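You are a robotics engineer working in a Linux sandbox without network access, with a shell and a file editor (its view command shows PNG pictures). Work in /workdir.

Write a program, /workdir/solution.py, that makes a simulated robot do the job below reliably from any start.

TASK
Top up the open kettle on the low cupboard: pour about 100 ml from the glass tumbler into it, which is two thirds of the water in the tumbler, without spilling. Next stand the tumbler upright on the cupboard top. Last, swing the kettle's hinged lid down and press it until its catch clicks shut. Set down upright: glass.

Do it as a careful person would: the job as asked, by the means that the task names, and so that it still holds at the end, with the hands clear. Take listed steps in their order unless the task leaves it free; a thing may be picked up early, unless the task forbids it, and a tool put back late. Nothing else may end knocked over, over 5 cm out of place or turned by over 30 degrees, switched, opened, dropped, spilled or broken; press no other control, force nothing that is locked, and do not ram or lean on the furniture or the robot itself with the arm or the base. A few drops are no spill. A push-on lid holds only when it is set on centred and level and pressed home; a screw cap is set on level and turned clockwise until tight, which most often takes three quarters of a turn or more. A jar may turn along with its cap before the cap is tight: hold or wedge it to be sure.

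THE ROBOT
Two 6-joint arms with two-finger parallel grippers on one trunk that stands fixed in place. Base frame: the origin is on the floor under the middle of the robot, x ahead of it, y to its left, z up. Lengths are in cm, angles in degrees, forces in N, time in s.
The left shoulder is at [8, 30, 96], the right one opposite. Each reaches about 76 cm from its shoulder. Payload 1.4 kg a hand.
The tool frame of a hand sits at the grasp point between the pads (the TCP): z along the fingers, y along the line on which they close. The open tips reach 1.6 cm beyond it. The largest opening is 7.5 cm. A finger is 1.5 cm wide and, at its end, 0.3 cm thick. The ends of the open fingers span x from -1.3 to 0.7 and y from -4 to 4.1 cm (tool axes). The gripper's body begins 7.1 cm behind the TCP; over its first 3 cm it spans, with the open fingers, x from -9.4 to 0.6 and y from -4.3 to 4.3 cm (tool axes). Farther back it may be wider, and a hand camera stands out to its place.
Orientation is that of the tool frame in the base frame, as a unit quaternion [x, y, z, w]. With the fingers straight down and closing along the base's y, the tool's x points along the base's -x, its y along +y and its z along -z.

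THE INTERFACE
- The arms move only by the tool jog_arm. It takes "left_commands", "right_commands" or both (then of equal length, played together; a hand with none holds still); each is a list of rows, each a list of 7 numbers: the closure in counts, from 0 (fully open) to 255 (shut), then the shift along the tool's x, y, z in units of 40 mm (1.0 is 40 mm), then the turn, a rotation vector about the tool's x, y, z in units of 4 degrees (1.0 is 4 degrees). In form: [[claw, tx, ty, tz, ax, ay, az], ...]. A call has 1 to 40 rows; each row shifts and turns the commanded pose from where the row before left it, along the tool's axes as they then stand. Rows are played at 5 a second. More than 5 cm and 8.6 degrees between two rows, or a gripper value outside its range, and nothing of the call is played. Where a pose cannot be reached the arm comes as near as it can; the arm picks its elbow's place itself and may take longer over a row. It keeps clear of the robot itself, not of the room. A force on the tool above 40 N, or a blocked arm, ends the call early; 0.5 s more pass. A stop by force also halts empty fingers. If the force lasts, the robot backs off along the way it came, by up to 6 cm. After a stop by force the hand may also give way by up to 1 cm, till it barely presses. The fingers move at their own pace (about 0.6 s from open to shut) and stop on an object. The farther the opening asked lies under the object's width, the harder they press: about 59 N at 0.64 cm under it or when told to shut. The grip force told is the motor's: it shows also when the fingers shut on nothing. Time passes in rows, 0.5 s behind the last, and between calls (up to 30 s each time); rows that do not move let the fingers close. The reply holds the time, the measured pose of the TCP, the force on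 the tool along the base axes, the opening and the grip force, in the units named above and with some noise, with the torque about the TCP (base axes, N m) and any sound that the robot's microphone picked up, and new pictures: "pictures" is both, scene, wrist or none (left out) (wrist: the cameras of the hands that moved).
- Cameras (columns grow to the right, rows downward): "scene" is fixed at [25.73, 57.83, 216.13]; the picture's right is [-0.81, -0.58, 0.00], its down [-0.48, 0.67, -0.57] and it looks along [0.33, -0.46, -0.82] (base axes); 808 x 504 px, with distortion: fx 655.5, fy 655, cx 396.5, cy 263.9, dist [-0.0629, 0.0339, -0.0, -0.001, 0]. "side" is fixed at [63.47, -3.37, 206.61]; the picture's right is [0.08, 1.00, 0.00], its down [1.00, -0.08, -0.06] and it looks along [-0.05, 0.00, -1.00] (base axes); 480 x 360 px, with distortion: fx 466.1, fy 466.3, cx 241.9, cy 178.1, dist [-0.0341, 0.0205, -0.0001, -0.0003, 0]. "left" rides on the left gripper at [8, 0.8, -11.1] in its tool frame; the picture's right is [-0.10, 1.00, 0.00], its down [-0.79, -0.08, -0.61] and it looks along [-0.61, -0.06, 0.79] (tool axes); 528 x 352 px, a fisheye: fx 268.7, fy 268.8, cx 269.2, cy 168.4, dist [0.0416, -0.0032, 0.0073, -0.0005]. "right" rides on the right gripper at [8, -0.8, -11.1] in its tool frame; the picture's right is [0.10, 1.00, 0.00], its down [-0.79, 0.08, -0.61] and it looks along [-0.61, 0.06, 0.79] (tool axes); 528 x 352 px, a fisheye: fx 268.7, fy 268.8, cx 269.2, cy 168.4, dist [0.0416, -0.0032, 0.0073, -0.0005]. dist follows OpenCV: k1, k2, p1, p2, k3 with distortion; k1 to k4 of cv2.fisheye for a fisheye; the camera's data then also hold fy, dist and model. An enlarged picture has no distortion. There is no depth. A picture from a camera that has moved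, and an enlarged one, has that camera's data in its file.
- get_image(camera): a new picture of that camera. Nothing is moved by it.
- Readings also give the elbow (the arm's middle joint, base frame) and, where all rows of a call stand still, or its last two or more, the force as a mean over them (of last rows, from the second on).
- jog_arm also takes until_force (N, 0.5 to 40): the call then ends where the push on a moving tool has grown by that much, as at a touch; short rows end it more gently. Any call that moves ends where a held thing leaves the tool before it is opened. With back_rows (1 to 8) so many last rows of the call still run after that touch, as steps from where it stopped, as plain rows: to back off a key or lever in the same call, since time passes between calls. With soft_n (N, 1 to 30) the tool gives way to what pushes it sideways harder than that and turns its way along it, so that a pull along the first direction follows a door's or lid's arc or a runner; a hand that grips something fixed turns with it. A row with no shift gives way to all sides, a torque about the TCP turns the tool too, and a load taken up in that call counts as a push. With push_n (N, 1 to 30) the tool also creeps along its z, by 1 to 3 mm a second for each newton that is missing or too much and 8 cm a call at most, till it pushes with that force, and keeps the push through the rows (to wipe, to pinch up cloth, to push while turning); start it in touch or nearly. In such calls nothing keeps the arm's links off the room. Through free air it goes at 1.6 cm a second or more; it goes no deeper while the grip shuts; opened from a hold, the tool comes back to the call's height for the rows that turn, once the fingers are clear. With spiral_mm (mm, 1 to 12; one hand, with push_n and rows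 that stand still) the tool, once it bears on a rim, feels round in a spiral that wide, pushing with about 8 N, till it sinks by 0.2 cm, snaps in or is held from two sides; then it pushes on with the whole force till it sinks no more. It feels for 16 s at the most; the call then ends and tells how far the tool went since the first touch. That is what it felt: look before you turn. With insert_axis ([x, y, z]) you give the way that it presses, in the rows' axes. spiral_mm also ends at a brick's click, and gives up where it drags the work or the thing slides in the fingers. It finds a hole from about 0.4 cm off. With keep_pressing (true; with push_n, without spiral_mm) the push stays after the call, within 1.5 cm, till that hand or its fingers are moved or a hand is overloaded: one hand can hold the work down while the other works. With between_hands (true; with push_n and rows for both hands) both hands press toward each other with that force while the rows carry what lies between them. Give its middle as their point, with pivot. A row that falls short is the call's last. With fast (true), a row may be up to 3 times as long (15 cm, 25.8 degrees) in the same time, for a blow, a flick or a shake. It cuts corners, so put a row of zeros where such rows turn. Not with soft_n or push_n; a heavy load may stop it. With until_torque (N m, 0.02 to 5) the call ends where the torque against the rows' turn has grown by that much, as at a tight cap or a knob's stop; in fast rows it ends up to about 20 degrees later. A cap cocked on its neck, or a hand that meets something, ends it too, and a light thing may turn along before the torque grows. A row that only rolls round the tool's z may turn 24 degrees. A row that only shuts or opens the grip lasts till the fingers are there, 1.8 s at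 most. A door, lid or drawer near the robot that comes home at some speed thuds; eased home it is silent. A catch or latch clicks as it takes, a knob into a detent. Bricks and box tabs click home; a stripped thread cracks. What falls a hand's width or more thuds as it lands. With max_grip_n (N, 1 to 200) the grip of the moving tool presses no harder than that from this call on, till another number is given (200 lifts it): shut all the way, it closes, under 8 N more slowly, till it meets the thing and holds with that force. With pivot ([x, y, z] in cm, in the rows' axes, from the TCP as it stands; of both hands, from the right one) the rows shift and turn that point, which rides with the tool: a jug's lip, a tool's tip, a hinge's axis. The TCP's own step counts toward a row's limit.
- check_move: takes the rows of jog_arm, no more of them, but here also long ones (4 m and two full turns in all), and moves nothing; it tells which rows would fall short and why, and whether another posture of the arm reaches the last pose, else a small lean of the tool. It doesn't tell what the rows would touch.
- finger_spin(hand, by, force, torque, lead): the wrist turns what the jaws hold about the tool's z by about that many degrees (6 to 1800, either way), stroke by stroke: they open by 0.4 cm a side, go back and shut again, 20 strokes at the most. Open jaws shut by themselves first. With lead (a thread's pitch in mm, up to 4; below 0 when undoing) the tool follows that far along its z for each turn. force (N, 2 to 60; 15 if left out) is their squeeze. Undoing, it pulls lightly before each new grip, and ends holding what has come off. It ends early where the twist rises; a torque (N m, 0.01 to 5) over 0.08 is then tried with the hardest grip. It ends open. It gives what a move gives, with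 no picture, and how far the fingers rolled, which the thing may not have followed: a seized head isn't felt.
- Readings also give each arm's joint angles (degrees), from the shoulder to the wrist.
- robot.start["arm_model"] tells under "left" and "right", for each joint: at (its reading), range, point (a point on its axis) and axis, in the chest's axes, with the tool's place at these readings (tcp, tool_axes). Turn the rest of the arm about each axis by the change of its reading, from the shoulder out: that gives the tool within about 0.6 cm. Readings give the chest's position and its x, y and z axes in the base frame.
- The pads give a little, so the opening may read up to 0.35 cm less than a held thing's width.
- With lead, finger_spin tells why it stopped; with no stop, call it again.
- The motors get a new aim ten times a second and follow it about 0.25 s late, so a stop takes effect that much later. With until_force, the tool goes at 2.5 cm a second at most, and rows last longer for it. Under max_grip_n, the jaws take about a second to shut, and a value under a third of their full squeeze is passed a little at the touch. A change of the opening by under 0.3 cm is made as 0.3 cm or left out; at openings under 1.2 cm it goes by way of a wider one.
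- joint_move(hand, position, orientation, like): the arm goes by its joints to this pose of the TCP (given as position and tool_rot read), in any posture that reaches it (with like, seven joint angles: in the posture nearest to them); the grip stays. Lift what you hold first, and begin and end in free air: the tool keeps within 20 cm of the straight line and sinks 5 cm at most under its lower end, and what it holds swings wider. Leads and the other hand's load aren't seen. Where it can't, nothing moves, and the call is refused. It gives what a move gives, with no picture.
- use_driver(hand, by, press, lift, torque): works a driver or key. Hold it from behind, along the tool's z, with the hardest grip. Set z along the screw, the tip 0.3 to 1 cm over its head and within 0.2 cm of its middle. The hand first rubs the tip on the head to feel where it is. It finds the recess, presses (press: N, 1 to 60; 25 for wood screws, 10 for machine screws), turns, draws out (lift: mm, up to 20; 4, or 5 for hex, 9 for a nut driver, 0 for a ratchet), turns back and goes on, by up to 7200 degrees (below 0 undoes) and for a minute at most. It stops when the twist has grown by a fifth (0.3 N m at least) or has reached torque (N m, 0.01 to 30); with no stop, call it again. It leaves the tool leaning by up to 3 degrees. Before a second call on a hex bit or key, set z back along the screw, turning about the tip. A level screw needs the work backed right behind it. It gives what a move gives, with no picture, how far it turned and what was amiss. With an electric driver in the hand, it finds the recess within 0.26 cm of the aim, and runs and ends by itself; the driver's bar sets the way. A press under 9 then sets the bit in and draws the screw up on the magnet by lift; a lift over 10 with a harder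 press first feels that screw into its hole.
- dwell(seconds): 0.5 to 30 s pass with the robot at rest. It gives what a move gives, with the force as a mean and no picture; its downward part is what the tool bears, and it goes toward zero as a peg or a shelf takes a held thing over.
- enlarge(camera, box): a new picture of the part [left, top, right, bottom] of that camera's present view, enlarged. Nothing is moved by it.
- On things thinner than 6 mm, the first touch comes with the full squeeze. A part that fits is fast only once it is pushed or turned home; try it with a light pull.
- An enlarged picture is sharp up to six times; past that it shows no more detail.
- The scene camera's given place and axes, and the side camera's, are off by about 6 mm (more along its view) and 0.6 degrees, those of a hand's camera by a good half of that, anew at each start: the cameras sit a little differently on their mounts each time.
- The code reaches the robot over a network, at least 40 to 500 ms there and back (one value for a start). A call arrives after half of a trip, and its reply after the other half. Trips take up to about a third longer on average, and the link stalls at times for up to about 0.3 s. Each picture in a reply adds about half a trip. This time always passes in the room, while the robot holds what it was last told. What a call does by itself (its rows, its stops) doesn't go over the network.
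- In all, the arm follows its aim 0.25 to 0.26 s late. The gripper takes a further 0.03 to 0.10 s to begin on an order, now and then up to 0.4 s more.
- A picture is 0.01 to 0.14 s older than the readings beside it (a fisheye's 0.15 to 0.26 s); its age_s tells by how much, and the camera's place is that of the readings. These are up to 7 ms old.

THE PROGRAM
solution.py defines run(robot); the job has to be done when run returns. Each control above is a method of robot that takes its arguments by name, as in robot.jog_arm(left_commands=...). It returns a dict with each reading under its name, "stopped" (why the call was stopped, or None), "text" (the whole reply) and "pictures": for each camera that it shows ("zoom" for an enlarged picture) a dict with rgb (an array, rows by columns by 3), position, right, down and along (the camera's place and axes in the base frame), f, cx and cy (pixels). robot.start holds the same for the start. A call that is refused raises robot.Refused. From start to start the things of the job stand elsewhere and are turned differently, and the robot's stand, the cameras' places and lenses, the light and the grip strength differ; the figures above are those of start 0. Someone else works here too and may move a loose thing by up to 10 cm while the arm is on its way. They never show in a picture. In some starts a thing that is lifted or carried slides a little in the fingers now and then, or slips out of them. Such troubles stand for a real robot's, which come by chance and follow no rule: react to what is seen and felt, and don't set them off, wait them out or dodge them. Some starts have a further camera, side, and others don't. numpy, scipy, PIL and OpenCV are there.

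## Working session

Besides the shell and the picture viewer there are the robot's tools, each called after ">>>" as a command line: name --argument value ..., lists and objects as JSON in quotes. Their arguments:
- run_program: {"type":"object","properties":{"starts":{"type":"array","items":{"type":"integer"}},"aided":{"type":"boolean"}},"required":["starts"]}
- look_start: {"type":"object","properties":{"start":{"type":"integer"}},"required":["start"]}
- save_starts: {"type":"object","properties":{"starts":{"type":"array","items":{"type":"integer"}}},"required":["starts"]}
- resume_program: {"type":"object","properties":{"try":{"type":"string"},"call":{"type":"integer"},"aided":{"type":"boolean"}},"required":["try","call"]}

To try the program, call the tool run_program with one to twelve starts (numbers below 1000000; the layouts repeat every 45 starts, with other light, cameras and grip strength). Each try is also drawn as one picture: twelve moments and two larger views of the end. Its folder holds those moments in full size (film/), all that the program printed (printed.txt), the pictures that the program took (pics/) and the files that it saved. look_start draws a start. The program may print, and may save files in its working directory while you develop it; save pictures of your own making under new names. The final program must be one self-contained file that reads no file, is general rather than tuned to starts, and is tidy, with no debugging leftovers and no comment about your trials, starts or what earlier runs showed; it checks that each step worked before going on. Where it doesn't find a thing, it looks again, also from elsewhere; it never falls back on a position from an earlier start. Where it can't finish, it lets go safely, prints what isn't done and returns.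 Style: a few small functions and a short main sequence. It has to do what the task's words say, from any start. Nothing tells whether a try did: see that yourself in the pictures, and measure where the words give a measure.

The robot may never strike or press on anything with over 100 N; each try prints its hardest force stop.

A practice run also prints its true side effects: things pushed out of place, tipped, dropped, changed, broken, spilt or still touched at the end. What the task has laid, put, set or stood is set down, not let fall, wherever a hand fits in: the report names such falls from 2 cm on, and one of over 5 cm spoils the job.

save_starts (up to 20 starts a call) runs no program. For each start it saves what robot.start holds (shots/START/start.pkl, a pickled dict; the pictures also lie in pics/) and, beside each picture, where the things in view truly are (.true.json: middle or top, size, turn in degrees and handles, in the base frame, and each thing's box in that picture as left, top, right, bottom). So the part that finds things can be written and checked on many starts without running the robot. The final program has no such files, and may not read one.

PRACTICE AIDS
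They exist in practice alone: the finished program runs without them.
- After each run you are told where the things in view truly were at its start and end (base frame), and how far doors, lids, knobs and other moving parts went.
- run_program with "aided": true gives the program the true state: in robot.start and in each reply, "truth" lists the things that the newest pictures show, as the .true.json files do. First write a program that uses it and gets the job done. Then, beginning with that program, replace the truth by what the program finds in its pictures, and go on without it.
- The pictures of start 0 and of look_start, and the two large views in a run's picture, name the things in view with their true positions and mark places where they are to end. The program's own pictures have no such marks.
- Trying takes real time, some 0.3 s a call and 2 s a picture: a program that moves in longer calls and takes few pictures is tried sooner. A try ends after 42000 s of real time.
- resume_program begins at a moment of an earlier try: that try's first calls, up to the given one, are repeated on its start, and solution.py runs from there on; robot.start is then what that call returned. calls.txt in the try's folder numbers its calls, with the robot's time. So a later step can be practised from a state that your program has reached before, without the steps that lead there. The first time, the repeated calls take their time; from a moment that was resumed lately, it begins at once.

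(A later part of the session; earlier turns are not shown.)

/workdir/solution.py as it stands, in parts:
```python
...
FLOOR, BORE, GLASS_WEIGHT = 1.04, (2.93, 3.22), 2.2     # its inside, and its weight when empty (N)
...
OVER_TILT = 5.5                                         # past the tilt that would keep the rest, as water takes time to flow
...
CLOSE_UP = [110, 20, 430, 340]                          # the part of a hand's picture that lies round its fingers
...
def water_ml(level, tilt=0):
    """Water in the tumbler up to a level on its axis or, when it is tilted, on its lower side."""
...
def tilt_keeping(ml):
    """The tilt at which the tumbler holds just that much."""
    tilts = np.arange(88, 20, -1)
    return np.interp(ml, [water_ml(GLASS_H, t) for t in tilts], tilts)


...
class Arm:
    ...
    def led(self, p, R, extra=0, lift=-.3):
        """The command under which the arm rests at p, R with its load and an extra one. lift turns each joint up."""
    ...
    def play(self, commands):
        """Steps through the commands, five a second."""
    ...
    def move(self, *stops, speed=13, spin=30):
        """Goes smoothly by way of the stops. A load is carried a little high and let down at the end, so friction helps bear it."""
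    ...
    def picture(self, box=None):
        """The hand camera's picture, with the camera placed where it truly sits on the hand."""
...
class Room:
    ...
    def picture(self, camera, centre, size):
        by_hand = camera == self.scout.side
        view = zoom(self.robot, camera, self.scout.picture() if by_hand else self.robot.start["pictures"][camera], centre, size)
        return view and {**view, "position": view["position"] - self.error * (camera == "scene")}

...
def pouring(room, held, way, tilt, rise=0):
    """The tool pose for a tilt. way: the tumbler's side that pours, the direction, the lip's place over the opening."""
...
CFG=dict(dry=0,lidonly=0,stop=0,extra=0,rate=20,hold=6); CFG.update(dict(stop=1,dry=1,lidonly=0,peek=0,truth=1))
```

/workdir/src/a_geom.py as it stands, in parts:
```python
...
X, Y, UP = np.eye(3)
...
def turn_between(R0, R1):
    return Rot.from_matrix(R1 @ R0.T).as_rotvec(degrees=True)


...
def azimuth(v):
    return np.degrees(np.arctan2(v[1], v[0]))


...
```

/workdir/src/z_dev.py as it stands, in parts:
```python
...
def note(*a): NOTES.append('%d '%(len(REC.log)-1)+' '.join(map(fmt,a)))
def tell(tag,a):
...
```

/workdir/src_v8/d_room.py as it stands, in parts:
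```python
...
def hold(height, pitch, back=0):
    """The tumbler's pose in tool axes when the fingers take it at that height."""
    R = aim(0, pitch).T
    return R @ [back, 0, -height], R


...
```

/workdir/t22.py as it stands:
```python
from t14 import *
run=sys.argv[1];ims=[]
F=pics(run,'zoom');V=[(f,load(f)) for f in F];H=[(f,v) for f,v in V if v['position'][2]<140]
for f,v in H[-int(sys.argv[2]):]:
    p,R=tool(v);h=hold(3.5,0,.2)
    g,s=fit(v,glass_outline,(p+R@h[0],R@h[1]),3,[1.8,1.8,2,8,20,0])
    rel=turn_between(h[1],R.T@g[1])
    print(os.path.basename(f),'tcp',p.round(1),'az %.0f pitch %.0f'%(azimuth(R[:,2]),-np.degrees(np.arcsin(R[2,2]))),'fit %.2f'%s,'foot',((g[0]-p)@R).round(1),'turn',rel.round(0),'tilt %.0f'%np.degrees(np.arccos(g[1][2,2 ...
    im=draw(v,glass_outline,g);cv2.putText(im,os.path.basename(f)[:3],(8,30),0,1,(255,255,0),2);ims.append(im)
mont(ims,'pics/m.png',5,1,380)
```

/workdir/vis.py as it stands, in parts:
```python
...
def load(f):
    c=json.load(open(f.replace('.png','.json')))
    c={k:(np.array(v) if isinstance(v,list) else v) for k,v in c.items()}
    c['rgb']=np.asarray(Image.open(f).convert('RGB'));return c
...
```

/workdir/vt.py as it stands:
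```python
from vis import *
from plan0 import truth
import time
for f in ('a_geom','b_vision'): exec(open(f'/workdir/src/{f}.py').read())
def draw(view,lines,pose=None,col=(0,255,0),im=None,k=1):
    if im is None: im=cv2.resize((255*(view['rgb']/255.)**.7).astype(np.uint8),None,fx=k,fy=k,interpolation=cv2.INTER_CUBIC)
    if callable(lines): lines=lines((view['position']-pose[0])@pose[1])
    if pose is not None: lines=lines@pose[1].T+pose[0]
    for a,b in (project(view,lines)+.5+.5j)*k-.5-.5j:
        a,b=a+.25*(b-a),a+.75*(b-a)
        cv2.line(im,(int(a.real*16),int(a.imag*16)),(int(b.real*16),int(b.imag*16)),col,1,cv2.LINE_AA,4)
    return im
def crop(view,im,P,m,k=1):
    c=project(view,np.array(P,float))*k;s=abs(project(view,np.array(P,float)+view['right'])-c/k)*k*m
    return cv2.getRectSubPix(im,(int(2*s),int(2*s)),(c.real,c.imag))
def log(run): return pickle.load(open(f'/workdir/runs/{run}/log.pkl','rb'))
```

>>> run_program --starts '[87061,40,42,156,69498,63983]' --aided true

```text
start 87061: the program ran to its end; ended at 185 s after 97 calls; force stops 0; side effects: none; picture: runs/045_start87061/film.png
truly, at the start (base frame, cm): brush glass middle [72.9, 15.5, 85.0], turned 51.0 degrees; kettle middle [72.0, -6.9, 89.8], turned 90.0 degrees; low cupboard top top [79.8, -5.0, 80.0], turned -90.0 degrees; kettle lid middle [71.9, -4.7, 105.6], turned to 81.9 degrees (shut 0.0, open 82.0); kettle base middle [83.0, -30.2, 81.1], turned -90.0 degrees
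truly, at the end (base frame, cm): brush glass middle [64.1, 9.1, 85.0], turned 45.0 degrees; kettle middle [72.0, -6.9, 89.8], turned 90.0 degrees; low cupboard top top [79.8, -5.0, 80.0], turned -90.0 degrees; kettle lid middle [71.9, -4.7, 105.6], turned to 81.9 degrees (shut 0.0, open 82.0)
truly, parts that move: kettle lid turns from 0 (shut) to 82 (open) degrees: 81.9 at the start, 81.9 to 81.9 on the way, 81.9 at the end; kettle switch turns from 0 (shut) to 14 (open) degrees: -0 at the start, -0 to -0 on the way, 0 at the end; soap pump slides from 0 (shut) to 13 (open) mm: -0 at the start, -0 to -0 on the way, -0 at the end; left low cupboard door turns from 0 (shut) to 108 (open) degrees: 0 at the start, 0 to 0 on the way, 0 at the end

start 40: the program ran to its end; ended at 207 s after 98 calls; force stops 0; side effects: none; picture: runs/045_start40/film.png
truly, at the start (base frame, cm): brush glass middle [65.7, 17.4, 85.0], turned -177.0 degrees; kettle middle [62.0, -1.9, 89.8], turned 90.0 degrees; low cupboard top top [69.8, 0.0, 80.0], turned -90.0 degrees; kettle lid middle [61.9, 0.3, 105.6], turned to 81.9 degrees (shut 0.0, open 82.0); kettle base middle [73.0, -25.2, 81.1], turned -90.0 degrees; kettle switch middle [71.7, 0.5, 82.2], turned to -0.0 degrees (shut 0.0, open 14.0); egg middle [79.0, 10.4, 82.8], turned -165.0 degrees; egg bowl middle [78.5, 8.0, 83.4], turned 0.0 degrees
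truly, at the end (base frame, cm): brush glass middle [54.7, 16.7, 85.0], turned -166.0 degrees; kettle middle [62.0, -1.9, 89.8], turned 90.0 degrees; low cupboard top top [69.8, 0.0, 80.0], turned -90.0 degrees; kettle lid middle [61.9, 0.3, 105.6], turned to 81.9 degrees (shut 0.0, open 82.0); kettle base middle [73.0, -25.2, 81.1], turned -90.0 degrees
truly, parts that move: kettle lid turns from 0 (shut) to 82 (open) degrees: 81.9 at the start, 81.9 to 81.9 on the way, 81.9 at the end; kettle switch turns from 0 (shut) to 14 (open) degrees: -0 at the start, -0 to -0 on the way, -0 at the end; soap pump slides from 0 (shut) to 13 (open) mm: -0 at the start, -0 to -0 on the way, -0 at the end; left low cupboard door turns from 0 (shut) to 108 (open) degrees: 0 at the start, 0 to 0 on the way, 0 at the end

start 42: the program ran to its end; ended at 192 s after 95 calls; force stops 0; side effects: none; picture: runs/045_start42/film.png
truly, at the start (base frame, cm): brush glass middle [56.7, 23.1, 85.0], turned 17.0 degrees; kettle middle [62.0, -1.9, 89.8], turned 90.0 degrees; low cupboard top top [69.8, 0.0, 80.0], turned -90.0 degrees; kettle lid middle [61.9, 0.3, 105.6], turned to 81.9 degrees (shut 0.0, open 82.0); kettle base middle [73.0, -25.2, 81.1], turned -90.0 degrees; kettle switch middle [71.7, 0.5, 82.2], turned to -0.0 degrees (shut 0.0, open 14.0); egg middle [79.0, 10.4, 82.8], turned -165.0 degrees; egg bowl middle [78.5, 8.0, 83.4], turned 0.0 degrees
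truly, at the end (base frame, cm): brush glass middle [55.3, 16.5, 85.0], turned 14.0 degrees; kettle middle [62.0, -1.9, 89.8], turned 90.0 degrees; low cupboard top top [69.8, 0.0, 80.0], turned -90.0 degrees; kettle lid middle [61.9, 0.3, 105.6], turned to 81.9 degrees (shut 0.0, open 82.0); kettle base middle [73.0, -25.2, 81.1], turned -90.0 degrees
truly, parts that move: kettle lid turns from 0 (shut) to 82 (open) degrees: 81.9 at the start, 81.9 to 81.9 on the way, 81.9 at the end; kettle switch turns from 0 (shut) to 14 (open) degrees: -0 at the start, -0 to -0 on the way, -0 at the end; soap pump slides from 0 (shut) to 13 (open) mm: -0 at the start, -0 to -0 on the way, -0 at the end; left low cupboard door turns from 0 (shut) to 108 (open) degrees: 0 at the start, 0 to 0 on the way, 0 at the end

start 156: the program ran to its end; ended at 164 s after 90 calls; force stops 0; side effects: none; picture: runs/045_start156/film.png
truly, at the start (base frame, cm): brush glass middle [65.5, 16.3, 85.0], turned -98.0 degrees; kettle middle [62.0, -11.9, 89.8], turned 90.0 degrees; low cupboard top top [69.8, -10.0, 80.0], turned -90.0 degrees; kettle lid middle [61.9, -9.7, 105.6], turned to 81.9 degrees (shut 0.0, open 82.0); kettle base middle [73.0, -35.2, 81.1], turned -90.0 degrees; kettle switch middle [71.7, -9.5, 82.2], turned to -0.0 degrees (shut 0.0, open 14.0)
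truly, at the end (base frame, cm): brush glass middle [55.4, 6.2, 85.0], turned -112.0 degrees; kettle middle [62.0, -11.9, 89.8], turned 90.0 degrees; low cupboard top top [69.8, -10.0, 80.0], turned -90.0 degrees; kettle lid middle [61.9, -9.7, 105.6], turned to 81.9 degrees (shut 0.0, open 82.0); kettle base middle [73.0, -35.2, 81.1], turned -90.0 degrees
truly, parts that move: kettle lid turns from 0 (shut) to 82 (open) degrees: 81.9 at the start, 81.9 to 81.9 on the way, 81.9 at the end; kettle switch turns from 0 (shut) to 14 (open) degrees: -0 at the start, -0 to -0 on the way, -0 at the end; soap pump slides from 0 (shut) to 13 (open) mm: -0 at the start, -0 to -0 on the way, -0 at the end; left low cupboard door turns from 0 (shut) to 108 (open) degrees: 0 at the start, 0 to 0 on the way, 0 at the end

start 69498: the program ran to its end; ended at 132 s after 62 calls; force stops 0; side effects: none; picture: runs/045_start69498/film.png
truly, at the start (base frame, cm): brush glass middle [59.4, 6.1, 85.0], turned -144.0 degrees; kettle middle [67.0, -11.9, 89.8], turned 90.0 degrees; low cupboard top top [74.8, -10.0, 80.0], turned -90.0 degrees; kettle lid middle [66.9, -9.7, 105.6], turned to 81.9 degrees (shut 0.0, open 82.0); kettle base middle [78.0, -35.2, 81.1], turned -90.0 degrees; kettle switch middle [76.7, -9.5, 82.2], turned to -0.0 degrees (shut 0.0, open 14.0)
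truly, at the end (base frame, cm): brush glass middle [61.0, 6.5, 85.0], turned -143.0 degrees; kettle middle [67.0, -11.9, 89.8], turned 90.0 degrees; low cupboard top top [74.8, -10.0, 80.0], turned -90.0 degrees; kettle lid middle [66.9, -9.7, 105.6], turned to 81.9 degrees (shut 0.0, open 82.0)
truly, parts that move: kettle lid turns from 0 (shut) to 82 (open) degrees: 81.9 at the start, 81.9 to 81.9 on the way, 81.9 at the end; kettle switch turns from 0 (shut) to 14 (open) degrees: -0 at the start, -0 to -0 on the way, 0 at the end; left low cupboard door turns from 0 (shut) to 108 (open) degrees: 0 at the start, 0 to 0 on the way, 0 at the end; soap pump slides from 0 (shut) to 13 (open) mm: -0 at the start, -0 to -0 on the way, -0 at the end

start 63983: the program ran to its end; ended at 194 s after 93 calls; force stops 0; side effects: none; picture: runs/045_start63983/film.png
truly, at the start (base frame, cm): brush glass middle [58.7, 25.0, 85.0], turned 37.0 degrees; kettle middle [62.0, -1.9, 89.8], turned 90.0 degrees; low cupboard top top [69.8, 0.0, 80.0], turned -90.0 degrees; kettle lid middle [61.9, 0.3, 105.6], turned to 81.9 degrees (shut 0.0, open 82.0); kettle base middle [73.0, -25.2, 81.1], turned -90.0 degrees; kettle switch middle [71.7, 0.5, 82.2], turned to -0.0 degrees (shut 0.0, open 14.0); egg middle [79.0, 10.4, 82.8], turned -165.0 degrees; egg bowl middle [78.5, 8.0, 83.4], turned 0.0 degrees
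truly, at the end (base frame, cm): brush glass middle [55.3, 15.6, 85.0], turned 28.0 degrees; kettle middle [62.0, -1.9, 89.8], turned 90.0 degrees; low cupboard top top [69.8, 0.0, 80.0], turned -90.0 degrees; kettle lid middle [62.0, 0.3, 105.6], turned to 81.9 degrees (shut 0.0, open 82.0); kettle base middle [73.0, -25.2, 81.1], turned -90.0 degrees
truly, parts that move: kettle lid turns from 0 (shut) to 82 (open) degrees: 81.9 at the start, 81.9 to 81.9 on the way, 81.9 at the end; kettle switch turns from 0 (shut) to 14 (open) degrees: -0 at the start, -0 to -0 on the way, 0 at the end; soap pump slides from 0 (shut) to 13 (open) mm: -0 at the start, -0 to -0 on the way, -0 at the end; left low cupboard door turns from 0 (shut) to 108 (open) degrees: 0 at the start, 0 to 0 on the way, 0 at the end
```

```bash
cd /workdir; for s in 87061 40 42 156 69498 63983; do echo "== $s"; awk '/ way /{p=1} p{print} / up r/{exit}' runs/045_start$s/notes.txt | grep -v -e level -e still -e 'end lee' | sed -E 's/miss \[[^ ]+ [^ ]+ [^ ]+ /missR [/; s/trim \[[^ ]+ [^ ]+ [^ ]+ /trimR [/; s/est \[[^]]*\]/est/; s/true \[[^]]*\]/true/; s/ t [0-9.]+//; s/ w [0-9.]+//' | cut -c1-140; done
```

```text
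== 87061
66 way 60 80 [-2.50 1.00 4.50]
68 by r missR [-0.08 0.21 0.13] trimR [0.00 0.00 0.00] est 0.22 true 3
69 held 0.38 0.00 [0.06 0.07 0.01] [-0.01 -0.31 0.63]
71 rdy r missR [-0.79 -0.03 0.25] trimR [0.00 0.00 0.00] est 35.23 true 35
72 look right 0.36 [0.38 0.21 1.07] [-1.91 2.21]
73 held 0.34 0.00 [0.02 -0.02 0.03] [-0.00 -0.04 0.08]
75 rdy r missR [-0.78 0.18 0.26] trimR [0.00 0.00 0.00] est 35.20 true 36
76 look right 0.29 [0.07 -0.10 0.05] [0.23 -0.34]
77 held 0.35 0.00 [-0.03 0.03 0.02] [-0.00 -0.57 0.42]
80 go36.0 r missR [-0.69 0.23 0.02] trimR [0.00 0.00 0.00] est 35.28 true 37
83 up r missR [0.21 -2.16 0.15] trimR [0.00 0.00 0.00] est 2.17 true 6
== 40
65 way 60 120 [-2.50 0.00 4.50]
67 by r missR [0.03 0.02 -0.27] trimR [0.00 0.00 0.00] est 0.04 true 4
68 held 0.50 0.00 [-0.05 -0.04 0.07] [0.00 0.23 -0.18]
70 rdy r missR [-0.02 -0.23 0.91] trimR [0.00 0.00 0.00] est 35.87 true 33
71 look right 0.36 [-0.06 -0.14 0.43] [-3.27 1.45]
72 held 0.55 0.00 [0.07 0.01 -0.03] [0.01 0.57 -0.28]
74 rdy r missR [0.02 -0.46 0.80] trimR [0.00 0.00 0.00] est 35.80 true 34
75 look right 0.30 [0.10 -0.10 0.16] [-0.18 1.36]
76 held 0.54 0.00 [0.02 -0.00 0.02] [-0.01 -0.46 0.10]
80 go36.0 r missR [-0.16 0.49 0.41] trimR [0.10 -1.01 0.65] est 36.11 true 36
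83 up r missR [0.01 -0.62 -0.64] trimR [0.10 -1.01 0.65] est 0.62 true 1
== 42
64 way 60 70 [-2.50 0.00 4.50]
66 by r missR [0.08 -0.08 0.08] trimR [0.00 0.00 0.00] est 0.12 true 4
67 held 0.53 0.00 [0.03 -0.03 0.01] [-0.01 -0.13 0.15]
69 rdy r missR [-0.98 0.12 -0.23] trimR [0.00 0.00 0.00] est 35.04 true 34
70 look right 0.46 [0.13 -0.39 1.45] [-4.36 1.04]
71 held 0.48 0.00 [-0.04 -0.04 0.00] [-0.00 -0.08 -0.02]
73 rdy r missR [-0.73 -0.47 -0.50] trimR [0.00 0.00 0.00] est 35.47 true 34
74 look right 0.39 [-0.20 -0.39 0.06] [-0.40 -0.53]
75 held 0.47 0.00 [-0.02 0.04 0.01] [-0.00 -0.03 0.01]
78 go36.0 r missR [-0.59 -0.05 -0.23] trimR [0.00 0.00 0.00] est 35.46 true 34
81 up r missR [0.79 -1.78 0.09] trimR [0.00 0.00 0.00] est 1.95 true 2
== 156
59 way 60 70 [-2.50 0.00 4.50]
61 by r missR [-0.02 -0.58 -0.24] trimR [0.00 0.00 0.00] est 0.58 true 1
62 held 0.43 0.00 [0.12 0.03 -0.17] [0.04 -1.87 0.13]
64 rdy r missR [-0.49 -0.39 -0.06] trimR [0.00 0.00 0.00] est 35.68 true 35
65 look right 0.41 [-0.21 -0.48 0.74] [-1.02 0.31]
66 held 0.42 0.00 [-0.10 -0.05 -0.01] [-0.00 0.02 -0.01]
68 rdy r missR [-0.54 -0.37 -0.06] trimR [0.00 0.00 0.00] est 35.62 true 35
69 look right 0.37 [-0.00 -0.19 -0.00] [-0.44 0.12]
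70 held 0.45 0.00 [-0.28 0.03 0.31] [0.06 -2.40 -0.23]
73 go36.0 r missR [-0.57 -0.36 -0.36] trimR [0.00 0.00 0.00] est 35.59 true 36
76 up r missR [0.39 -2.22 -0.06] trimR [0.00 0.00 0.00] est 2.26 true 4
== 69498
31 way 60 70 [-2.50 0.00 4.50]
33 by r missR [-0.09 0.12 -0.16] trimR [0.00 0.00 0.00] est 0.15 true 3
34 held 0.51 0.00 [0.02 -0.00 -0.07] [-0.00 0.01 0.04]
36 rdy r missR [-1.06 0.17 -0.15] trimR [0.00 0.00 0.00] est 34.75 true 33
37 look right 0.47 [0.37 -0.30 0.89] [-2.74 0.96]
38 held 0.45 0.00 [0.05 0.02 0.05] [0.00 -0.05 -0.06]
40 rdy r missR [-0.48 -0.21 -0.20] trimR [0.00 0.00 0.00] est 35.43 true 33
41 look right 0.41 [-0.02 -0.04 0.06] [-0.35 -0.13]
42 held 0.44 0.00 [-0.03 0.01 -0.01] [-0.01 0.11 0.30]
45 go35.8 r missR [-0.55 -0.09 0.19] trimR [0.00 0.00 0.00] est 35.32 true 33
48 up r missR [0.05 -1.80 -0.21] trimR [0.00 0.00 0.00] est 1.80 true 4
== 63983
61 way 60 70 [-2.50 0.00 4.50]
63 by r missR [0.01 -0.11 -0.05] trimR [0.00 0.00 0.00] est 0.11 true 1
64 held 0.52 0.00 [0.05 0.00 -0.01] [0.00 -0.08 0.21]
66 rdy r missR [-0.65 -0.24 -0.31] trimR [0.00 0.00 0.00] est 34.78 true 34
67 look right 0.40 [0.60 0.59 0.31] [-0.58 1.77]
68 held 0.48 0.00 [-0.02 -0.03 0.05] [0.00 -0.03 -0.01]
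70 rdy r missR [-0.66 -0.01 -0.29] trimR [0.00 0.00 0.00] est 34.69 true 35
71 look right 0.35 [-0.26 -0.53 0.08] [0.36 -1.07]
72 held 0.45 0.00 [0.04 -0.00 0.02] [0.01 -0.27 0.22]
76 go35.3 r missR [-0.17 -0.14 -0.14] trimR [-0.45 0.14 -0.30] est 35.19 true 35
79 up r missR [1.24 -1.79 0.53] trimR [-0.45 0.14 -0.30] est 2.18 true 2
```

```bash
cd /workdir && cat > t25.py <<'P'
from t14 import *
O=pickle.load(open('t24.pkl','rb'));rows=[]
for o in O:
    a=[x[1] for x in o['after']]
    if o['run'].endswith('19088'): a=a[:1]
    if o['run'].endswith('50046'): a=a[1:]
    ml=np.mean(a)-(2.2 if o['run'][:3]=='031' else 0)
    t,s,wt,ws,_,_=o['tilt'][1];t1,s1=o['tilt'][0][:2]
    side=min((-75,-60,-45,45,60),key=lambda x:abs(x-(s1 if abs(s1)<66 else np.sign(s1)*60)))
    g,sc,p,R=o['fits'][2];rel=turn_between(hold(3.5,0)[1],R.T@g[1]);foot=(g[0]-p)@R
    g0,_,p0,R0=o['fits'][0];g3,_,p3,R3=o['fits'][3]
    up0=UP@g0[1];up3=UP@g3[1]
    rows.append([ml,t,abs(s)-abs(side),t-t1,rel[1],rel[2],foot[0],foot[2],np.linalg.norm((p-[6,-30,96])[:2]),azimuth(R[:,2]),abs(side),np.degrees(up0[0]),np.degrees(up3[0]),np.degrees(up3[1])*np.sign(side),np.degrees(up3[0]-up0[0])])
A=np.array(rows);N='ml tilt dside dtilt relY relZ footx footz reach az side up0x up3x up3y dup'.split()
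print(len(A),'mean %.1f sd %.1f'%(A[:,0].mean(),A[:,0].std()))
for k in range(1,len(N)):
    c=np.corrcoef(A[:,0],A[:,k])[0,1];print('%-6s r %.2f slope %.2f  mean %.1f sd %.1f'%(N[k],c,c*A[:,0].std()/A[:,k].std(),A[:,k].mean(),A[:,k].std()))
import itertools
best=[]
for n in(2,3):
  for c in itertools.combinations(range(1,len(N)),n):
    M=np.c_[A[:,c],np.ones(len(A))];H=M@np.linalg.pinv(M);e=(A[:,0]-H@A[:,0])/(1-np.diag(H))
    best.append((round(e.std(),1),[N[k] for k in c],np.linalg.lstsq(M,A[:,0],rcond=None)[0].round(1)))
for b in sorted(best,key=lambda b:b[0])[:6]: print(b)
P
python3 t25.py
```

```text
47 mean 102.9 sd 8.3
tilt   r 0.30 slope 0.93  mean 35.4 sd 2.6
dside  r 0.21 slope 0.45  mean 2.5 sd 3.9
dtilt  r 0.39 slope 2.06  mean 0.6 sd 1.6
relY   r -0.37 slope -1.51  mean -3.4 sd 2.0
relZ   r -0.04 slope -0.29  mean -0.0 sd 1.0
footx  r -0.30 slope -6.19  mean 3.0 sd 0.4
footz  r 0.00 slope 0.01  mean -0.6 sd 0.5
reach  r 0.33 slope 0.59  mean 59.2 sd 4.6
az     r 0.29 slope 0.12  mean 14.2 sd 20.1
side   r 0.12 slope 0.34  mean 59.4 sd 3.0
up0x   r -0.06 slope -0.19  mean 1.1 sd 2.5
up3x   r -0.27 slope -0.84  mean 0.7 sd 2.6
up3y   r -0.48 slope -1.35  mean -0.9 sd 2.9
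dup    r -0.22 slope -0.76  mean -0.3 sd 2.5
(np.float64(6.9), ['tilt', 'up3x', 'up3y'], array([ -3.2,  -2.3,  -3.6, 214.6]))
(np.float64(7.3), ['dtilt', 'footx', 'up3y'], array([  1.5,  -5.2,  -0.9, 117. ]))
(np.float64(7.3), ['dtilt', 'reach', 'up3y'], array([ 0.9,  0.4, -1.1, 75.4]))
(np.float64(7.3), ['footx', 'reach', 'up3y'], array([-4.9,  0.5, -1.1, 84.4]))
(np.float64(7.3), ['reach', 'up0x', 'up3y'], array([ 0.6, -0.5, -1.3, 67.8]))
(np.float64(7.4), ['dtilt', 'up3y'], array([  1.3,  -1.1, 101.3]))
```

```bash
cd /workdir && python3 - <<'P'
from vt import *
L=log('045_start87061')
for t in L[0][2]['truth']:
    if t['name'] in('brush glass','kettle'): print({k:v for k,v in t.items() if k!='boxes'})
P
grep -h -i -E "spil|drop|fell|fall" runs/044_*/printed.txt; cat runs/044_start48697/printed.txt; python3 t22.py 044_start48697 22 | cut -c1-130
```

```text
{'name': 'brush glass', 'centre': [72.9, 15.5, 85.0], 'size': [7.0, 6.8, 10.0], 'yaw': 51.0, 'tilt': 0, 'foot_top_z': [80.0, 90.0]}
{'name': 'kettle', 'centre': [72.0, -6.9, 89.8], 'size': [21.9, 15.6, 19.6], 'yaw': 90.0, 'tilt': 0, 'foot_top_z': [80.0, 99.6], 'handles': [[72.0, 2.5, 91.3]]}
Drawing back, as the left arm fell short (stopped in row 13 (left hand): the held thing left the tool)
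Drawing back, as the left arm fell short (stopped in row 13 (left hand): the held thing left the tool)
Drawing back, as the tumbler has slid in the fingers
Poured about 95 ml of 157 ml; the tumbler stands.
The lid has clicked shut.
018_zoom.png tcp [52.6 21.8 92.5] az -10 pitch 47 fit 0.22 foot [ 3.1  0.5 -0.4] turn [0. 1. 2.] tilt 50
022_zoom.png tcp [59.9 19.  85.4] az -13 pitch 32 fit 0.31 foot [ 3.4 -1.5  2.4] turn [ -0. -25. -13.] tilt 8
029_zoom.png tcp [63.9 18.1 85.5] az -13 pitch 32 fit 0.29 foot [3.1 0.5 2.3] turn [  0. -17.  -7.] tilt 15
048_zoom.png tcp [53.5 15.4 92.2] az -4 pitch 48 fit 0.19 foot [ 4.9 -1.4  3.2] turn [  0. -13.   1.] tilt 36
055_zoom.png tcp [61.9 15.1 85.5] az -2 pitch 32 fit 0.26 foot [3.3 0.  1.3] turn [ -0. -18.  -3.] tilt 16
060_zoom.png tcp [65.7 15.1 85.4] az -3 pitch 32 fit 0.23 foot [3.4 0.7 1.6] turn [  0. -20.   2.] tilt 15
069_zoom.png tcp [63.  13.9 89.2] az -17 pitch 32 fit 0.39 foot [ 3.5 -0.3  2.5] turn [ -0. -28. -10.] tilt 4
085_zoom.png tcp [48.5  7.3 92.6] az 26 pitch 30 fit 0.23 foot [5.5 0.2 0.4] turn [  0. -17.   2.] tilt 13
090_zoom.png tcp [55.1 11.9 86.6] az 23 pitch 14 fit 0.32 foot [ 5.1 -0.3  1.5] turn [ -0. -13.   1.] tilt 1
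094_zoom.png tcp [58.5 12.9 86.6] az 23 pitch 13 fit 0.31 foot [ 4.8 -0.5  3.3] turn [ -0. -12.   0.] tilt 2
108_zoom.png tcp [ 54.4   4.4 105.8] az -0 pitch 0 fit 0.25 foot [ 3.   0.2 -2.2] turn [-0. 25.  3.] tilt 26
110_zoom.png tcp [62.1 14.2 92.1] az 23 pitch 1 fit 0.36 foot [ 6.7  0.3 -0.7] turn [ 0. -4. -0.] tilt 3
125_zoom.png tcp [47.5  6.2 92.4] az 28 pitch 33 fit 0.22 foot [4.8 0.8 1.2] turn [  0. -21.   6.] tilt 12
130_zoom.png tcp [54.5 11.4 86.7] az 26 pitch 19 fit 0.29 foot [ 4.5 -1.5  2.3] turn [ -0. -19.  -2.] tilt 3
135_zoom.png tcp [58.3 12.6 86.7] az 26 pitch 17 fit 0.31 foot [ 4.8 -0.3  2.8] turn [ -0. -14.   1.] tilt 3
149_zoom.png tcp [ 54.8   4.4 106.3] az -0 pitch -0 fit 0.52 foot [ 3.5  0.1 -1.4] turn [ 0. -3. -2.] tilt 4
152_zoom.png tcp [ 62.1   5.5 107.6] az -10 pitch -1 fit 0.55 foot [ 3.5  0.2 -1.3] turn [ 0. -4. -2.] tilt 5
158_zoom.png tcp [ 62.3   5.7 107.3] az -3 pitch 18 fit 0.47 foot [ 3.5  0.2 -1.3] turn [-0. -5. -1.] tilt 35
162_zoom.png tcp [ 62.4   5.3 105.6] az -3 pitch 20 fit 0.46 foot [ 3.5  0.2 -1.3] turn [ 0. -4. -1.] tilt 35
168_zoom.png tcp [ 62.8   4.7 107.5] az -11 pitch 2 fit 0.50 foot [ 3.4  0.2 -1.1] turn [ 0. -8. -1.] tilt 5
170_zoom.png tcp [64.9 14.4 88.7] az 26 pitch 5 fit 0.47 foot [ 3.4  0.3 -1.1] turn [ 0. -8. -0.] tilt 3
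```

```bash
cd /workdir && cp final_v9.py solution.py && cmp solution.py runs/044_start87061/solution.py && echo "identical to the tested file"
```

```text
identical to the tested file
```

>>> run_program --starts '[87061]' --aided true

```text
start 87061: the program ran to its end; ended at 223 s after 98 calls; force stops 0; side effects: none; picture: runs/046_start87061/film.png
truly, at the start (base frame, cm): brush glass middle [72.9, 15.5, 85.0], turned 51.0 degrees; kettle middle [72.0, -6.9, 89.8], turned 90.0 degrees; low cupboard top top [79.8, -5.0, 80.0], turned -90.0 degrees; kettle lid middle [71.9, -4.7, 105.6], turned to 81.9 degrees (shut 0.0, open 82.0); kettle base middle [83.0, -30.2, 81.1], turned -90.0 degrees
truly, at the end (base frame, cm): brush glass middle [63.6, 12.1, 85.0], turned 49.0 degrees; kettle middle [72.0, -6.9, 89.8], turned 90.0 degrees; low cupboard top top [79.8, -5.0, 80.0], turned -90.0 degrees; kettle lid middle [71.9, -9.7, 99.9], turned to -0.0 degrees (shut 0.0, open 82.0)
truly, parts that move: kettle lid turns from 0 (shut) to 82 (open) degrees: 81.9 at the start, -0 to 81.9 on the way, -0 at the end; kettle switch turns from 0 (shut) to 14 (open) degrees: -0 at the start, -0 to -0 on the way, 0 at the end; soap pump slides from 0 (shut) to 13 (open) mm: -0 at the start, -0 to -0 on the way, -0 at the end; left low cupboard door turns from 0 (shut) to 108 (open) degrees: 0 at the start, 0 to 0 on the way, 0 at the end
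Poured about 123 ml of 155 ml; the tumbler stands.
The lid has clicked shut.
```

```bash
cd /workdir && cat >> src/z_dev.py <<'P'
_pour2=pour
def pour(arm,room,way,start,keep):
    if not CFG.get('top'): return _pour2(arm,room,way,start,keep)
    end=tilt_keeping(keep)+OVER_TILT
    tell("go%.1f"%start,arm); note('skew',Rot.from_matrix(arm.skew).as_rotvec(degrees=True),'joints',np.array(arm.reply['right_joint angles']))
    tilts=np.r_[np.linspace(start,end,11)[1:],[end]*3]
    leaving=np.interp(range(len(tilts)),[8,18],[(water_ml(room.level)-keep)/100,0])
    arm.load=GLASS_WEIGHT+keep/100
    arm.play([arm.led(*pouring(room,arm.held,way,t),e) for t,e in zip(tilts,leaving)])
    arm.goal=pouring(room,arm.held,way,end)
    tell("top%.1f"%end,arm); note('joints',np.array(arm.reply['right_joint angles']))
    arm.picture(CLOSE_UP);arm.picture()
    arm.move(pouring(room,arm.held,way,0,2))
    raise SystemError('measured')
P
./build.sh "stop=1,dry=0,lidonly=0,peek=0,truth=1,top=1" && python3 -c "import solution"
```

```text
(no output)
```

>>> run_program --starts '[87061,42,156,60857,69498,63983,77502]' --aided true

```text
start 87061: the program ran to its end; ended at 151 s after 81 calls; force stops 0; side effects: brush glass is still touched; picture: runs/047_start87061/film.png
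truly, at the start (base frame, cm): brush glass middle [72.9, 15.5, 85.0], turned 51.0 degrees; kettle middle [72.0, -6.9, 89.8], turned 90.0 degrees; low cupboard top top [79.8, -5.0, 80.0], turned -90.0 degrees; kettle lid middle [71.9, -4.7, 105.6], turned to 81.9 degrees (shut 0.0, open 82.0); kettle base middle [83.0, -30.2, 81.1], turned -90.0 degrees
truly, at the end (base frame, cm): brush glass middle [69.8, -18.4, 109.0], turned 40.0 degrees; kettle middle [72.0, -6.9, 89.8], turned 90.0 degrees; low cupboard top top [79.8, -5.0, 80.0], turned -90.0 degrees; kettle lid middle [71.9, -4.7, 105.6], turned to 81.9 degrees (shut 0.0, open 82.0); kettle base plug middle [98.8, -18.0, 95.0], turned -90.0 degrees; kettle switch middle [81.7, -4.5, 82.2], turned to 0.0 degrees (shut 0.0, open 14.0); kettle base middle [83.0, -30.2, 81.1], turned -90.0 degrees; kettle base cord middle [95.4, -21.1, 83.1]; egg middle [88.8, 1.2, 82.8], turned -126.0 degrees; egg bowl middle [88.5, 3.0, 83.4], turned 0.0 degrees; egg middle [89.0, 5.4, 82.8], turned -165.0 degrees
truly, parts that move: kettle lid turns from 0 (shut) to 82 (open) degrees: 81.9 at the start, 81.9 to 81.9 on the way, 81.9 at the end; kettle switch turns from 0 (shut) to 14 (open) degrees: -0 at the start, -0 to -0 on the way, 0 at the end; soap pump slides from 0 (shut) to 13 (open) mm: -0 at the start, -0 to -0 on the way, -0 at the end; left low cupboard door turns from 0 (shut) to 108 (open) degrees: 0 at the start, 0 to 0 on the way, 0 at the end
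CRASH ):
  File "solution.py", line 958, in run
    try: main(robot)
         ~~~~^^^^^^^
  File "solution.py", line 913, in run
    top_up(left, right, room)
    ~~~~~~^^^^^^^^^^^^^^^^^^^
  File "solution.py", line 847, in top_up
    pour(right, room, way, tilt, keep)
    ~~~~^^^^^^^^^^^^^^^^^^^^^^^^^^^^^^
  File "solution.py", line 1008, in pour
    raise SystemError('measured')
SystemError: measured

start 42: the program ran to its end; ended at 158 s after 84 calls; force stops 0; side effects: brush glass is still touched; picture: runs/047_start42/film.png
truly, at the start (base frame, cm): brush glass middle [56.7, 23.1, 85.0], turned 17.0 degrees; kettle middle [62.0, -1.9, 89.8], turned 90.0 degrees; low cupboard top top [69.8, 0.0, 80.0], turned -90.0 degrees; kettle lid middle [61.9, 0.3, 105.6], turned to 81.9 degrees (shut 0.0, open 82.0); kettle base middle [73.0, -25.2, 81.1], turned -90.0 degrees; kettle switch middle [71.7, 0.5, 82.2], turned to -0.0 degrees (shut 0.0, open 14.0); egg middle [79.0, 10.4, 82.8], turned -165.0 degrees; egg bowl middle [78.5, 8.0, 83.4], turned 0.0 degrees
truly, at the end (base frame, cm): brush glass middle [58.8, -13.8, 108.1], turned 13.0 degrees; kettle middle [62.0, -1.9, 89.8], turned 90.0 degrees; kettle lid middle [61.9, 0.3, 105.6], turned to 81.9 degrees (shut 0.0, open 82.0); kettle switch middle [71.7, 0.5, 82.2], turned to 0.0 degrees (shut 0.0, open 14.0); kettle base plug middle [88.8, -13.0, 95.0], turned -90.0 degrees; kettle base middle [73.0, -25.2, 81.1], turned -90.0 degrees; kettle base cord middle [85.4, -16.1, 83.1]; egg middle [78.8, 6.2, 82.8], turned -126.0 degrees; egg bowl middle [78.5, 8.0, 83.4], turned 0.0 degrees; egg middle [79.0, 10.4, 82.8], turned -165.0 degrees
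truly, parts that move: kettle lid turns from 0 (shut) to 82 (open) degrees: 81.9 at the start, 81.9 to 81.9 on the way, 81.9 at the end; kettle switch turns from 0 (shut) to 14 (open) degrees: -0 at the start, -0 to -0 on the way, 0 at the end; soap pump slides from 0 (shut) to 13 (open) mm: -0 at the start, -0 to -0 on the way, -0 at the end; left low cupboard door turns from 0 (shut) to 108 (open) degrees: 0 at the start, 0 to 0 on the way, 0 at the end
CRASH ):
  File "solution.py", line 958, in run
    try: main(robot)
         ~~~~^^^^^^^
  File "solution.py", line 913, in run
    top_up(left, right, room)
    ~~~~~~^^^^^^^^^^^^^^^^^^^
  File "solution.py", line 847, in top_up
    pour(right, room, way, tilt, keep)
    ~~~~^^^^^^^^^^^^^^^^^^^^^^^^^^^^^^
  File "solution.py", line 1008, in pour
    raise SystemError('measured')
SystemError: measured

start 156: the program ran to its end; ended at 133 s after 81 calls; force stops 0; side effects: brush glass is still touched; picture: runs/047_start156/film.png
truly, at the start (base frame, cm): brush glass middle [65.5, 16.3, 85.0], turned -98.0 degrees; kettle middle [62.0, -11.9, 89.8], turned 90.0 degrees; low cupboard top top [69.8, -10.0, 80.0], turned -90.0 degrees; kettle lid middle [61.9, -9.7, 105.6], turned to 81.9 degrees (shut 0.0, open 82.0); kettle base middle [73.0, -35.2, 81.1], turned -90.0 degrees; kettle switch middle [71.7, -9.5, 82.2], turned to -0.0 degrees (shut 0.0, open 14.0)
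truly, at the end (base frame, cm): brush glass middle [59.3, -23.6, 108.6], turned -118.0 degrees; kettle middle [62.0, -11.9, 89.8], turned 90.0 degrees; low cupboard top top [69.8, -10.0, 80.0], turned -90.0 degrees; kettle lid middle [61.9, -9.7, 105.6], turned to 81.9 degrees (shut 0.0, open 82.0); kettle base plug middle [88.8, -23.0, 95.0], turned -90.0 degrees; kettle switch middle [71.7, -9.5, 82.2], turned to 0.0 degrees (shut 0.0, open 14.0); kettle base middle [73.0, -35.2, 81.1], turned -90.0 degrees; kettle base cord middle [85.4, -26.1, 83.1]; egg middle [78.8, -3.8, 82.8], turned -126.0 degrees; egg bowl middle [78.5, -2.0, 83.4], turned 0.0 degrees; egg middle [79.0, 0.4, 82.8], turned -165.0 degrees
truly, parts that move: kettle lid turns from 0 (shut) to 82 (open) degrees: 81.9 at the start, 81.9 to 81.9 on the way, 81.9 at the end; kettle switch turns from 0 (shut) to 14 (open) degrees: -0 at the start, -0 to -0 on the way, 0 at the end; soap pump slides from 0 (shut) to 13 (open) mm: -0 at the start, -0 to -0 on the way, -0 at the end; left low cupboard door turns from 0 (shut) to 108 (open) degrees: 0 at the start, 0 to 0 on the way, 0 at the end
CRASH ):
  File "solution.py", line 958, in run
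    try: main(robot)
         ~~~~^^^^^^^
  File "solution.py", line 913, in run
    top_up(left, right, room)
    ~~~~~~^^^^^^^^^^^^^^^^^^^
  File "solution.py", line 847, in top_up
    pour(right, room, way, tilt, keep)
    ~~~~^^^^^^^^^^^^^^^^^^^^^^^^^^^^^^
  File "solution.py", line 1008, in pour
    raise SystemError('measured')
SystemError: measured

start 60857: the program ran to its end; ended at 163 s after 87 calls; force stops 0; side effects: brush glass is still touched; picture: runs/047_start60857/film.png
truly, at the start (base frame, cm): brush glass middle [69.9, 13.5, 85.0], turned -23.0 degrees; kettle middle [67.0, -11.9, 89.8], turned 90.0 degrees; low cupboard top top [74.8, -10.0, 80.0], turned -90.0 degrees; kettle lid middle [66.9, -9.7, 105.6], turned to 81.9 degrees (shut 0.0, open 82.0); kettle base middle [78.0, -35.2, 81.1], turned -90.0 degrees; kettle switch middle [76.7, -9.5, 82.2], turned to -0.0 degrees (shut 0.0, open 14.0)
truly, at the end (base frame, cm): brush glass middle [69.6, -22.5, 109.1], turned -10.0 degrees; kettle middle [67.0, -11.9, 89.8], turned 90.0 degrees; low cupboard top top [74.8, -10.0, 80.0], turned -90.0 degrees; kettle lid middle [66.9, -9.7, 105.6], turned to 81.9 degrees (shut 0.0, open 82.0); kettle base plug middle [93.8, -23.0, 95.0], turned -90.0 degrees; kettle switch middle [76.7, -9.5, 82.2], turned to 0.0 degrees (shut 0.0, open 14.0); kettle base middle [78.0, -35.2, 81.1], turned -90.0 degrees; kettle base cord middle [90.4, -26.1, 83.1]; egg middle [83.8, -3.8, 82.8], turned -126.0 degrees; egg bowl middle [83.5, -2.0, 83.4], turned 0.0 degrees; egg middle [84.0, 0.4, 82.8], turned -165.0 degrees
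truly, parts that move: kettle lid turns from 0 (shut) to 82 (open) degrees: 81.9 at the start, 81.9 to 81.9 on the way, 81.9 at the end; kettle switch turns from 0 (shut) to 14 (open) degrees: -0 at the start, -0 to -0 on the way, 0 at the end; soap pump slides from 0 (shut) to 13 (open) mm: -0 at the start, -0 to -0 on the way, -0 at the end; left low cupboard door turns from 0 (shut) to 108 (open) degrees: 0 at the start, 0 to 0 on the way, 0 at the end
CRASH ):
  File "solution.py", line 958, in run
    try: main(robot)
         ~~~~^^^^^^^
  File "solution.py", line 913, in run
    top_up(left, right, room)
    ~~~~~~^^^^^^^^^^^^^^^^^^^
  File "solution.py", line 847, in top_up
    pour(right, room, way, tilt, keep)
    ~~~~^^^^^^^^^^^^^^^^^^^^^^^^^^^^^^
  File "solution.py", line 1008, in pour
    raise SystemError('measured')
SystemError: measured

start 69498: the program ran to its end; ended at 103 s after 53 calls; force stops 0; side effects: brush glass is still touched; picture: runs/047_start69498/film.png
truly, at the start (base frame, cm): brush glass middle [59.4, 6.1, 85.0], turned -144.0 degrees; kettle middle [67.0, -11.9, 89.8], turned 90.0 degrees; low cupboard top top [74.8, -10.0, 80.0], turned -90.0 degrees; kettle lid middle [66.9, -9.7, 105.6], turned to 81.9 degrees (shut 0.0, open 82.0); kettle base middle [78.0, -35.2, 81.1], turned -90.0 degrees; kettle switch middle [76.7, -9.5, 82.2], turned to -0.0 degrees (shut 0.0, open 14.0)
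truly, at the end (base frame, cm): brush glass middle [64.0, -23.9, 107.9], turned -144.0 degrees; kettle middle [67.0, -11.9, 89.8], turned 90.0 degrees; low cupboard top top [74.8, -10.0, 80.0], turned -90.0 degrees; kettle lid middle [66.9, -9.7, 105.6], turned to 81.9 degrees (shut 0.0, open 82.0); kettle switch middle [76.7, -9.5, 82.2], turned to 0.0 degrees (shut 0.0, open 14.0); kettle base plug middle [93.8, -23.0, 95.0], turned -90.0 degrees; kettle base middle [78.0, -35.2, 81.1], turned -90.0 degrees; kettle base cord middle [90.4, -26.1, 83.1]; egg middle [83.8, -3.8, 82.8], turned -126.0 degrees; egg bowl middle [83.5, -2.0, 83.4], turned 0.0 degrees; egg middle [84.0, 0.4, 82.8], turned -165.0 degrees
truly, parts that move: kettle lid turns from 0 (shut) to 82 (open) degrees: 81.9 at the start, 81.9 to 81.9 on the way, 81.9 at the end; kettle switch turns from 0 (shut) to 14 (open) degrees: -0 at the start, -0 to -0 on the way, 0 at the end; left low cupboard door turns from 0 (shut) to 108 (open) degrees: 0 at the start, 0 to 0 on the way, 0 at the end; soap pump slides from 0 (shut) to 13 (open) mm: -0 at the start, -0 to -0 on the way, -0 at the end
CRASH ):
  File "solution.py", line 958, in run
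    try: main(robot)
         ~~~~^^^^^^^
  File "solution.py", line 913, in run
    top_up(left, right, room)
    ~~~~~~^^^^^^^^^^^^^^^^^^^
  File "solution.py", line 847, in top_up
    pour(right, room, way, tilt, keep)
    ~~~~^^^^^^^^^^^^^^^^^^^^^^^^^^^^^^
  File "solution.py", line 1008, in pour
    raise SystemError('measured')
SystemError: measured

start 63983: the program ran to its end; ended at 160 s after 84 calls; force stops 0; side effects: brush glass is still touched; picture: runs/047_start63983/film.png
truly, at the start (base frame, cm): brush glass middle [58.7, 25.0, 85.0], turned 37.0 degrees; kettle middle [62.0, -1.9, 89.8], turned 90.0 degrees; low cupboard top top [69.8, 0.0, 80.0], turned -90.0 degrees; kettle lid middle [61.9, 0.3, 105.6], turned to 81.9 degrees (shut 0.0, open 82.0); kettle base middle [73.0, -25.2, 81.1], turned -90.0 degrees; kettle switch middle [71.7, 0.5, 82.2], turned to -0.0 degrees (shut 0.0, open 14.0); egg middle [79.0, 10.4, 82.8], turned -165.0 degrees; egg bowl middle [78.5, 8.0, 83.4], turned 0.0 degrees
truly, at the end (base frame, cm): brush glass middle [59.1, -14.0, 107.8], turned 24.0 degrees; kettle middle [62.0, -1.9, 89.8], turned 90.0 degrees; low cupboard top top [69.8, 0.0, 80.0], turned -90.0 degrees; kettle lid middle [61.9, 0.3, 105.6], turned to 81.9 degrees (shut 0.0, open 82.0); kettle base plug middle [88.8, -13.0, 95.0], turned -90.0 degrees; kettle switch middle [71.7, 0.5, 82.2], turned to 0.0 degrees (shut 0.0, open 14.0); kettle base middle [73.0, -25.2, 81.1], turned -90.0 degrees; kettle base cord middle [85.4, -16.1, 83.1]; egg middle [78.8, 6.2, 82.8], turned -126.0 degrees; egg bowl middle [78.5, 8.0, 83.4], turned 0.0 degrees; egg middle [79.0, 10.4, 82.8], turned -165.0 degrees
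truly, parts that move: kettle lid turns from 0 (shut) to 82 (open) degrees: 81.9 at the start, 81.9 to 81.9 on the way, 81.9 at the end; kettle switch turns from 0 (shut) to 14 (open) degrees: -0 at the start, -0 to -0 on the way, 0 at the end; soap pump slides from 0 (shut) to 13 (open) mm: -0 at the start, -0 to -0 on the way, -0 at the end; left low cupboard door turns from 0 (shut) to 108 (open) degrees: 0 at the start, 0 to 0 on the way, 0 at the end
CRASH ):
  File "solution.py", line 958, in run
    try: main(robot)
         ~~~~^^^^^^^
  File "solution.py", line 913, in run
    top_up(left, right, room)
    ~~~~~~^^^^^^^^^^^^^^^^^^^
  File "solution.py", line 847, in top_up
    pour(right, room, way, tilt, keep)
    ~~~~^^^^^^^^^^^^^^^^^^^^^^^^^^^^^^
  File "solution.py", line 1008, in pour
    raise SystemError('measured')
SystemError: measured

start 77502: the program ran to its end; ended at 93 s after 55 calls; force stops 0; side effects: brush glass is still touched; picture: runs/047_start77502/film.png
truly, at the start (base frame, cm): brush glass middle [55.6, 8.3, 85.0], turned 54.0 degrees; kettle middle [62.0, -11.9, 89.8], turned 90.0 degrees; low cupboard top top [69.8, -10.0, 80.0], turned -90.0 degrees; kettle lid middle [61.9, -9.7, 105.6], turned to 81.9 degrees (shut 0.0, open 82.0); kettle base middle [73.0, -35.2, 81.1], turned -90.0 degrees; kettle switch middle [71.7, -9.5, 82.2], turned to -0.0 degrees (shut 0.0, open 14.0)
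truly, at the end (base frame, cm): brush glass middle [66.0, -20.6, 109.5], turned 115.0 degrees; kettle middle [62.0, -11.9, 89.8], turned 90.0 degrees; kettle lid middle [61.9, -9.7, 105.6], turned to 81.9 degrees (shut 0.0, open 82.0); kettle base plug middle [88.8, -23.0, 95.0], turned -90.0 degrees; kettle switch middle [71.7, -9.5, 82.2], turned to 0.0 degrees (shut 0.0, open 14.0); kettle base middle [73.0, -35.2, 81.1], turned -90.0 degrees; kettle base cord middle [85.4, -26.1, 83.1]; egg middle [78.8, -3.8, 82.8], turned -126.0 degrees; egg bowl middle [78.5, -2.0, 83.4], turned 0.0 degrees; egg middle [79.0, 0.4, 82.8], turned -165.0 degrees; soap pump middle [83.8, 19.0, 102.5], slid to -0.0 (shut 0.0, open 1.3)
truly, parts that move: kettle lid turns from 0 (shut) to 82 (open) degrees: 81.9 at the start, 81.9 to 81.9 on the way, 81.9 at the end; kettle switch turns from 0 (shut) to 14 (open) degrees: -0 at the start, -0 to -0 on the way, 0 at the end; soap pump slides from 0 (shut) to 13 (open) mm: -0 at the start, -0 to -0 on the way, -0 at the end; left low cupboard door turns from 0 (shut) to 108 (open) degrees: 0 at the start, 0 to 0 on the way, 0 at the end
CRASH ):
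  File "solution.py", line 958, in run
    try: main(robot)
         ~~~~^^^^^^^
  File "solution.py", line 913, in run
    top_up(left, right, room)
    ~~~~~~^^^^^^^^^^^^^^^^^^^
  File "solution.py", line 847, in top_up
    pour(right, room, way, tilt, keep)
    ~~~~^^^^^^^^^^^^^^^^^^^^^^^^^^^^^^
  File "solution.py", line 1008, in pour
    raise SystemError('measured')
SystemError: measured
```

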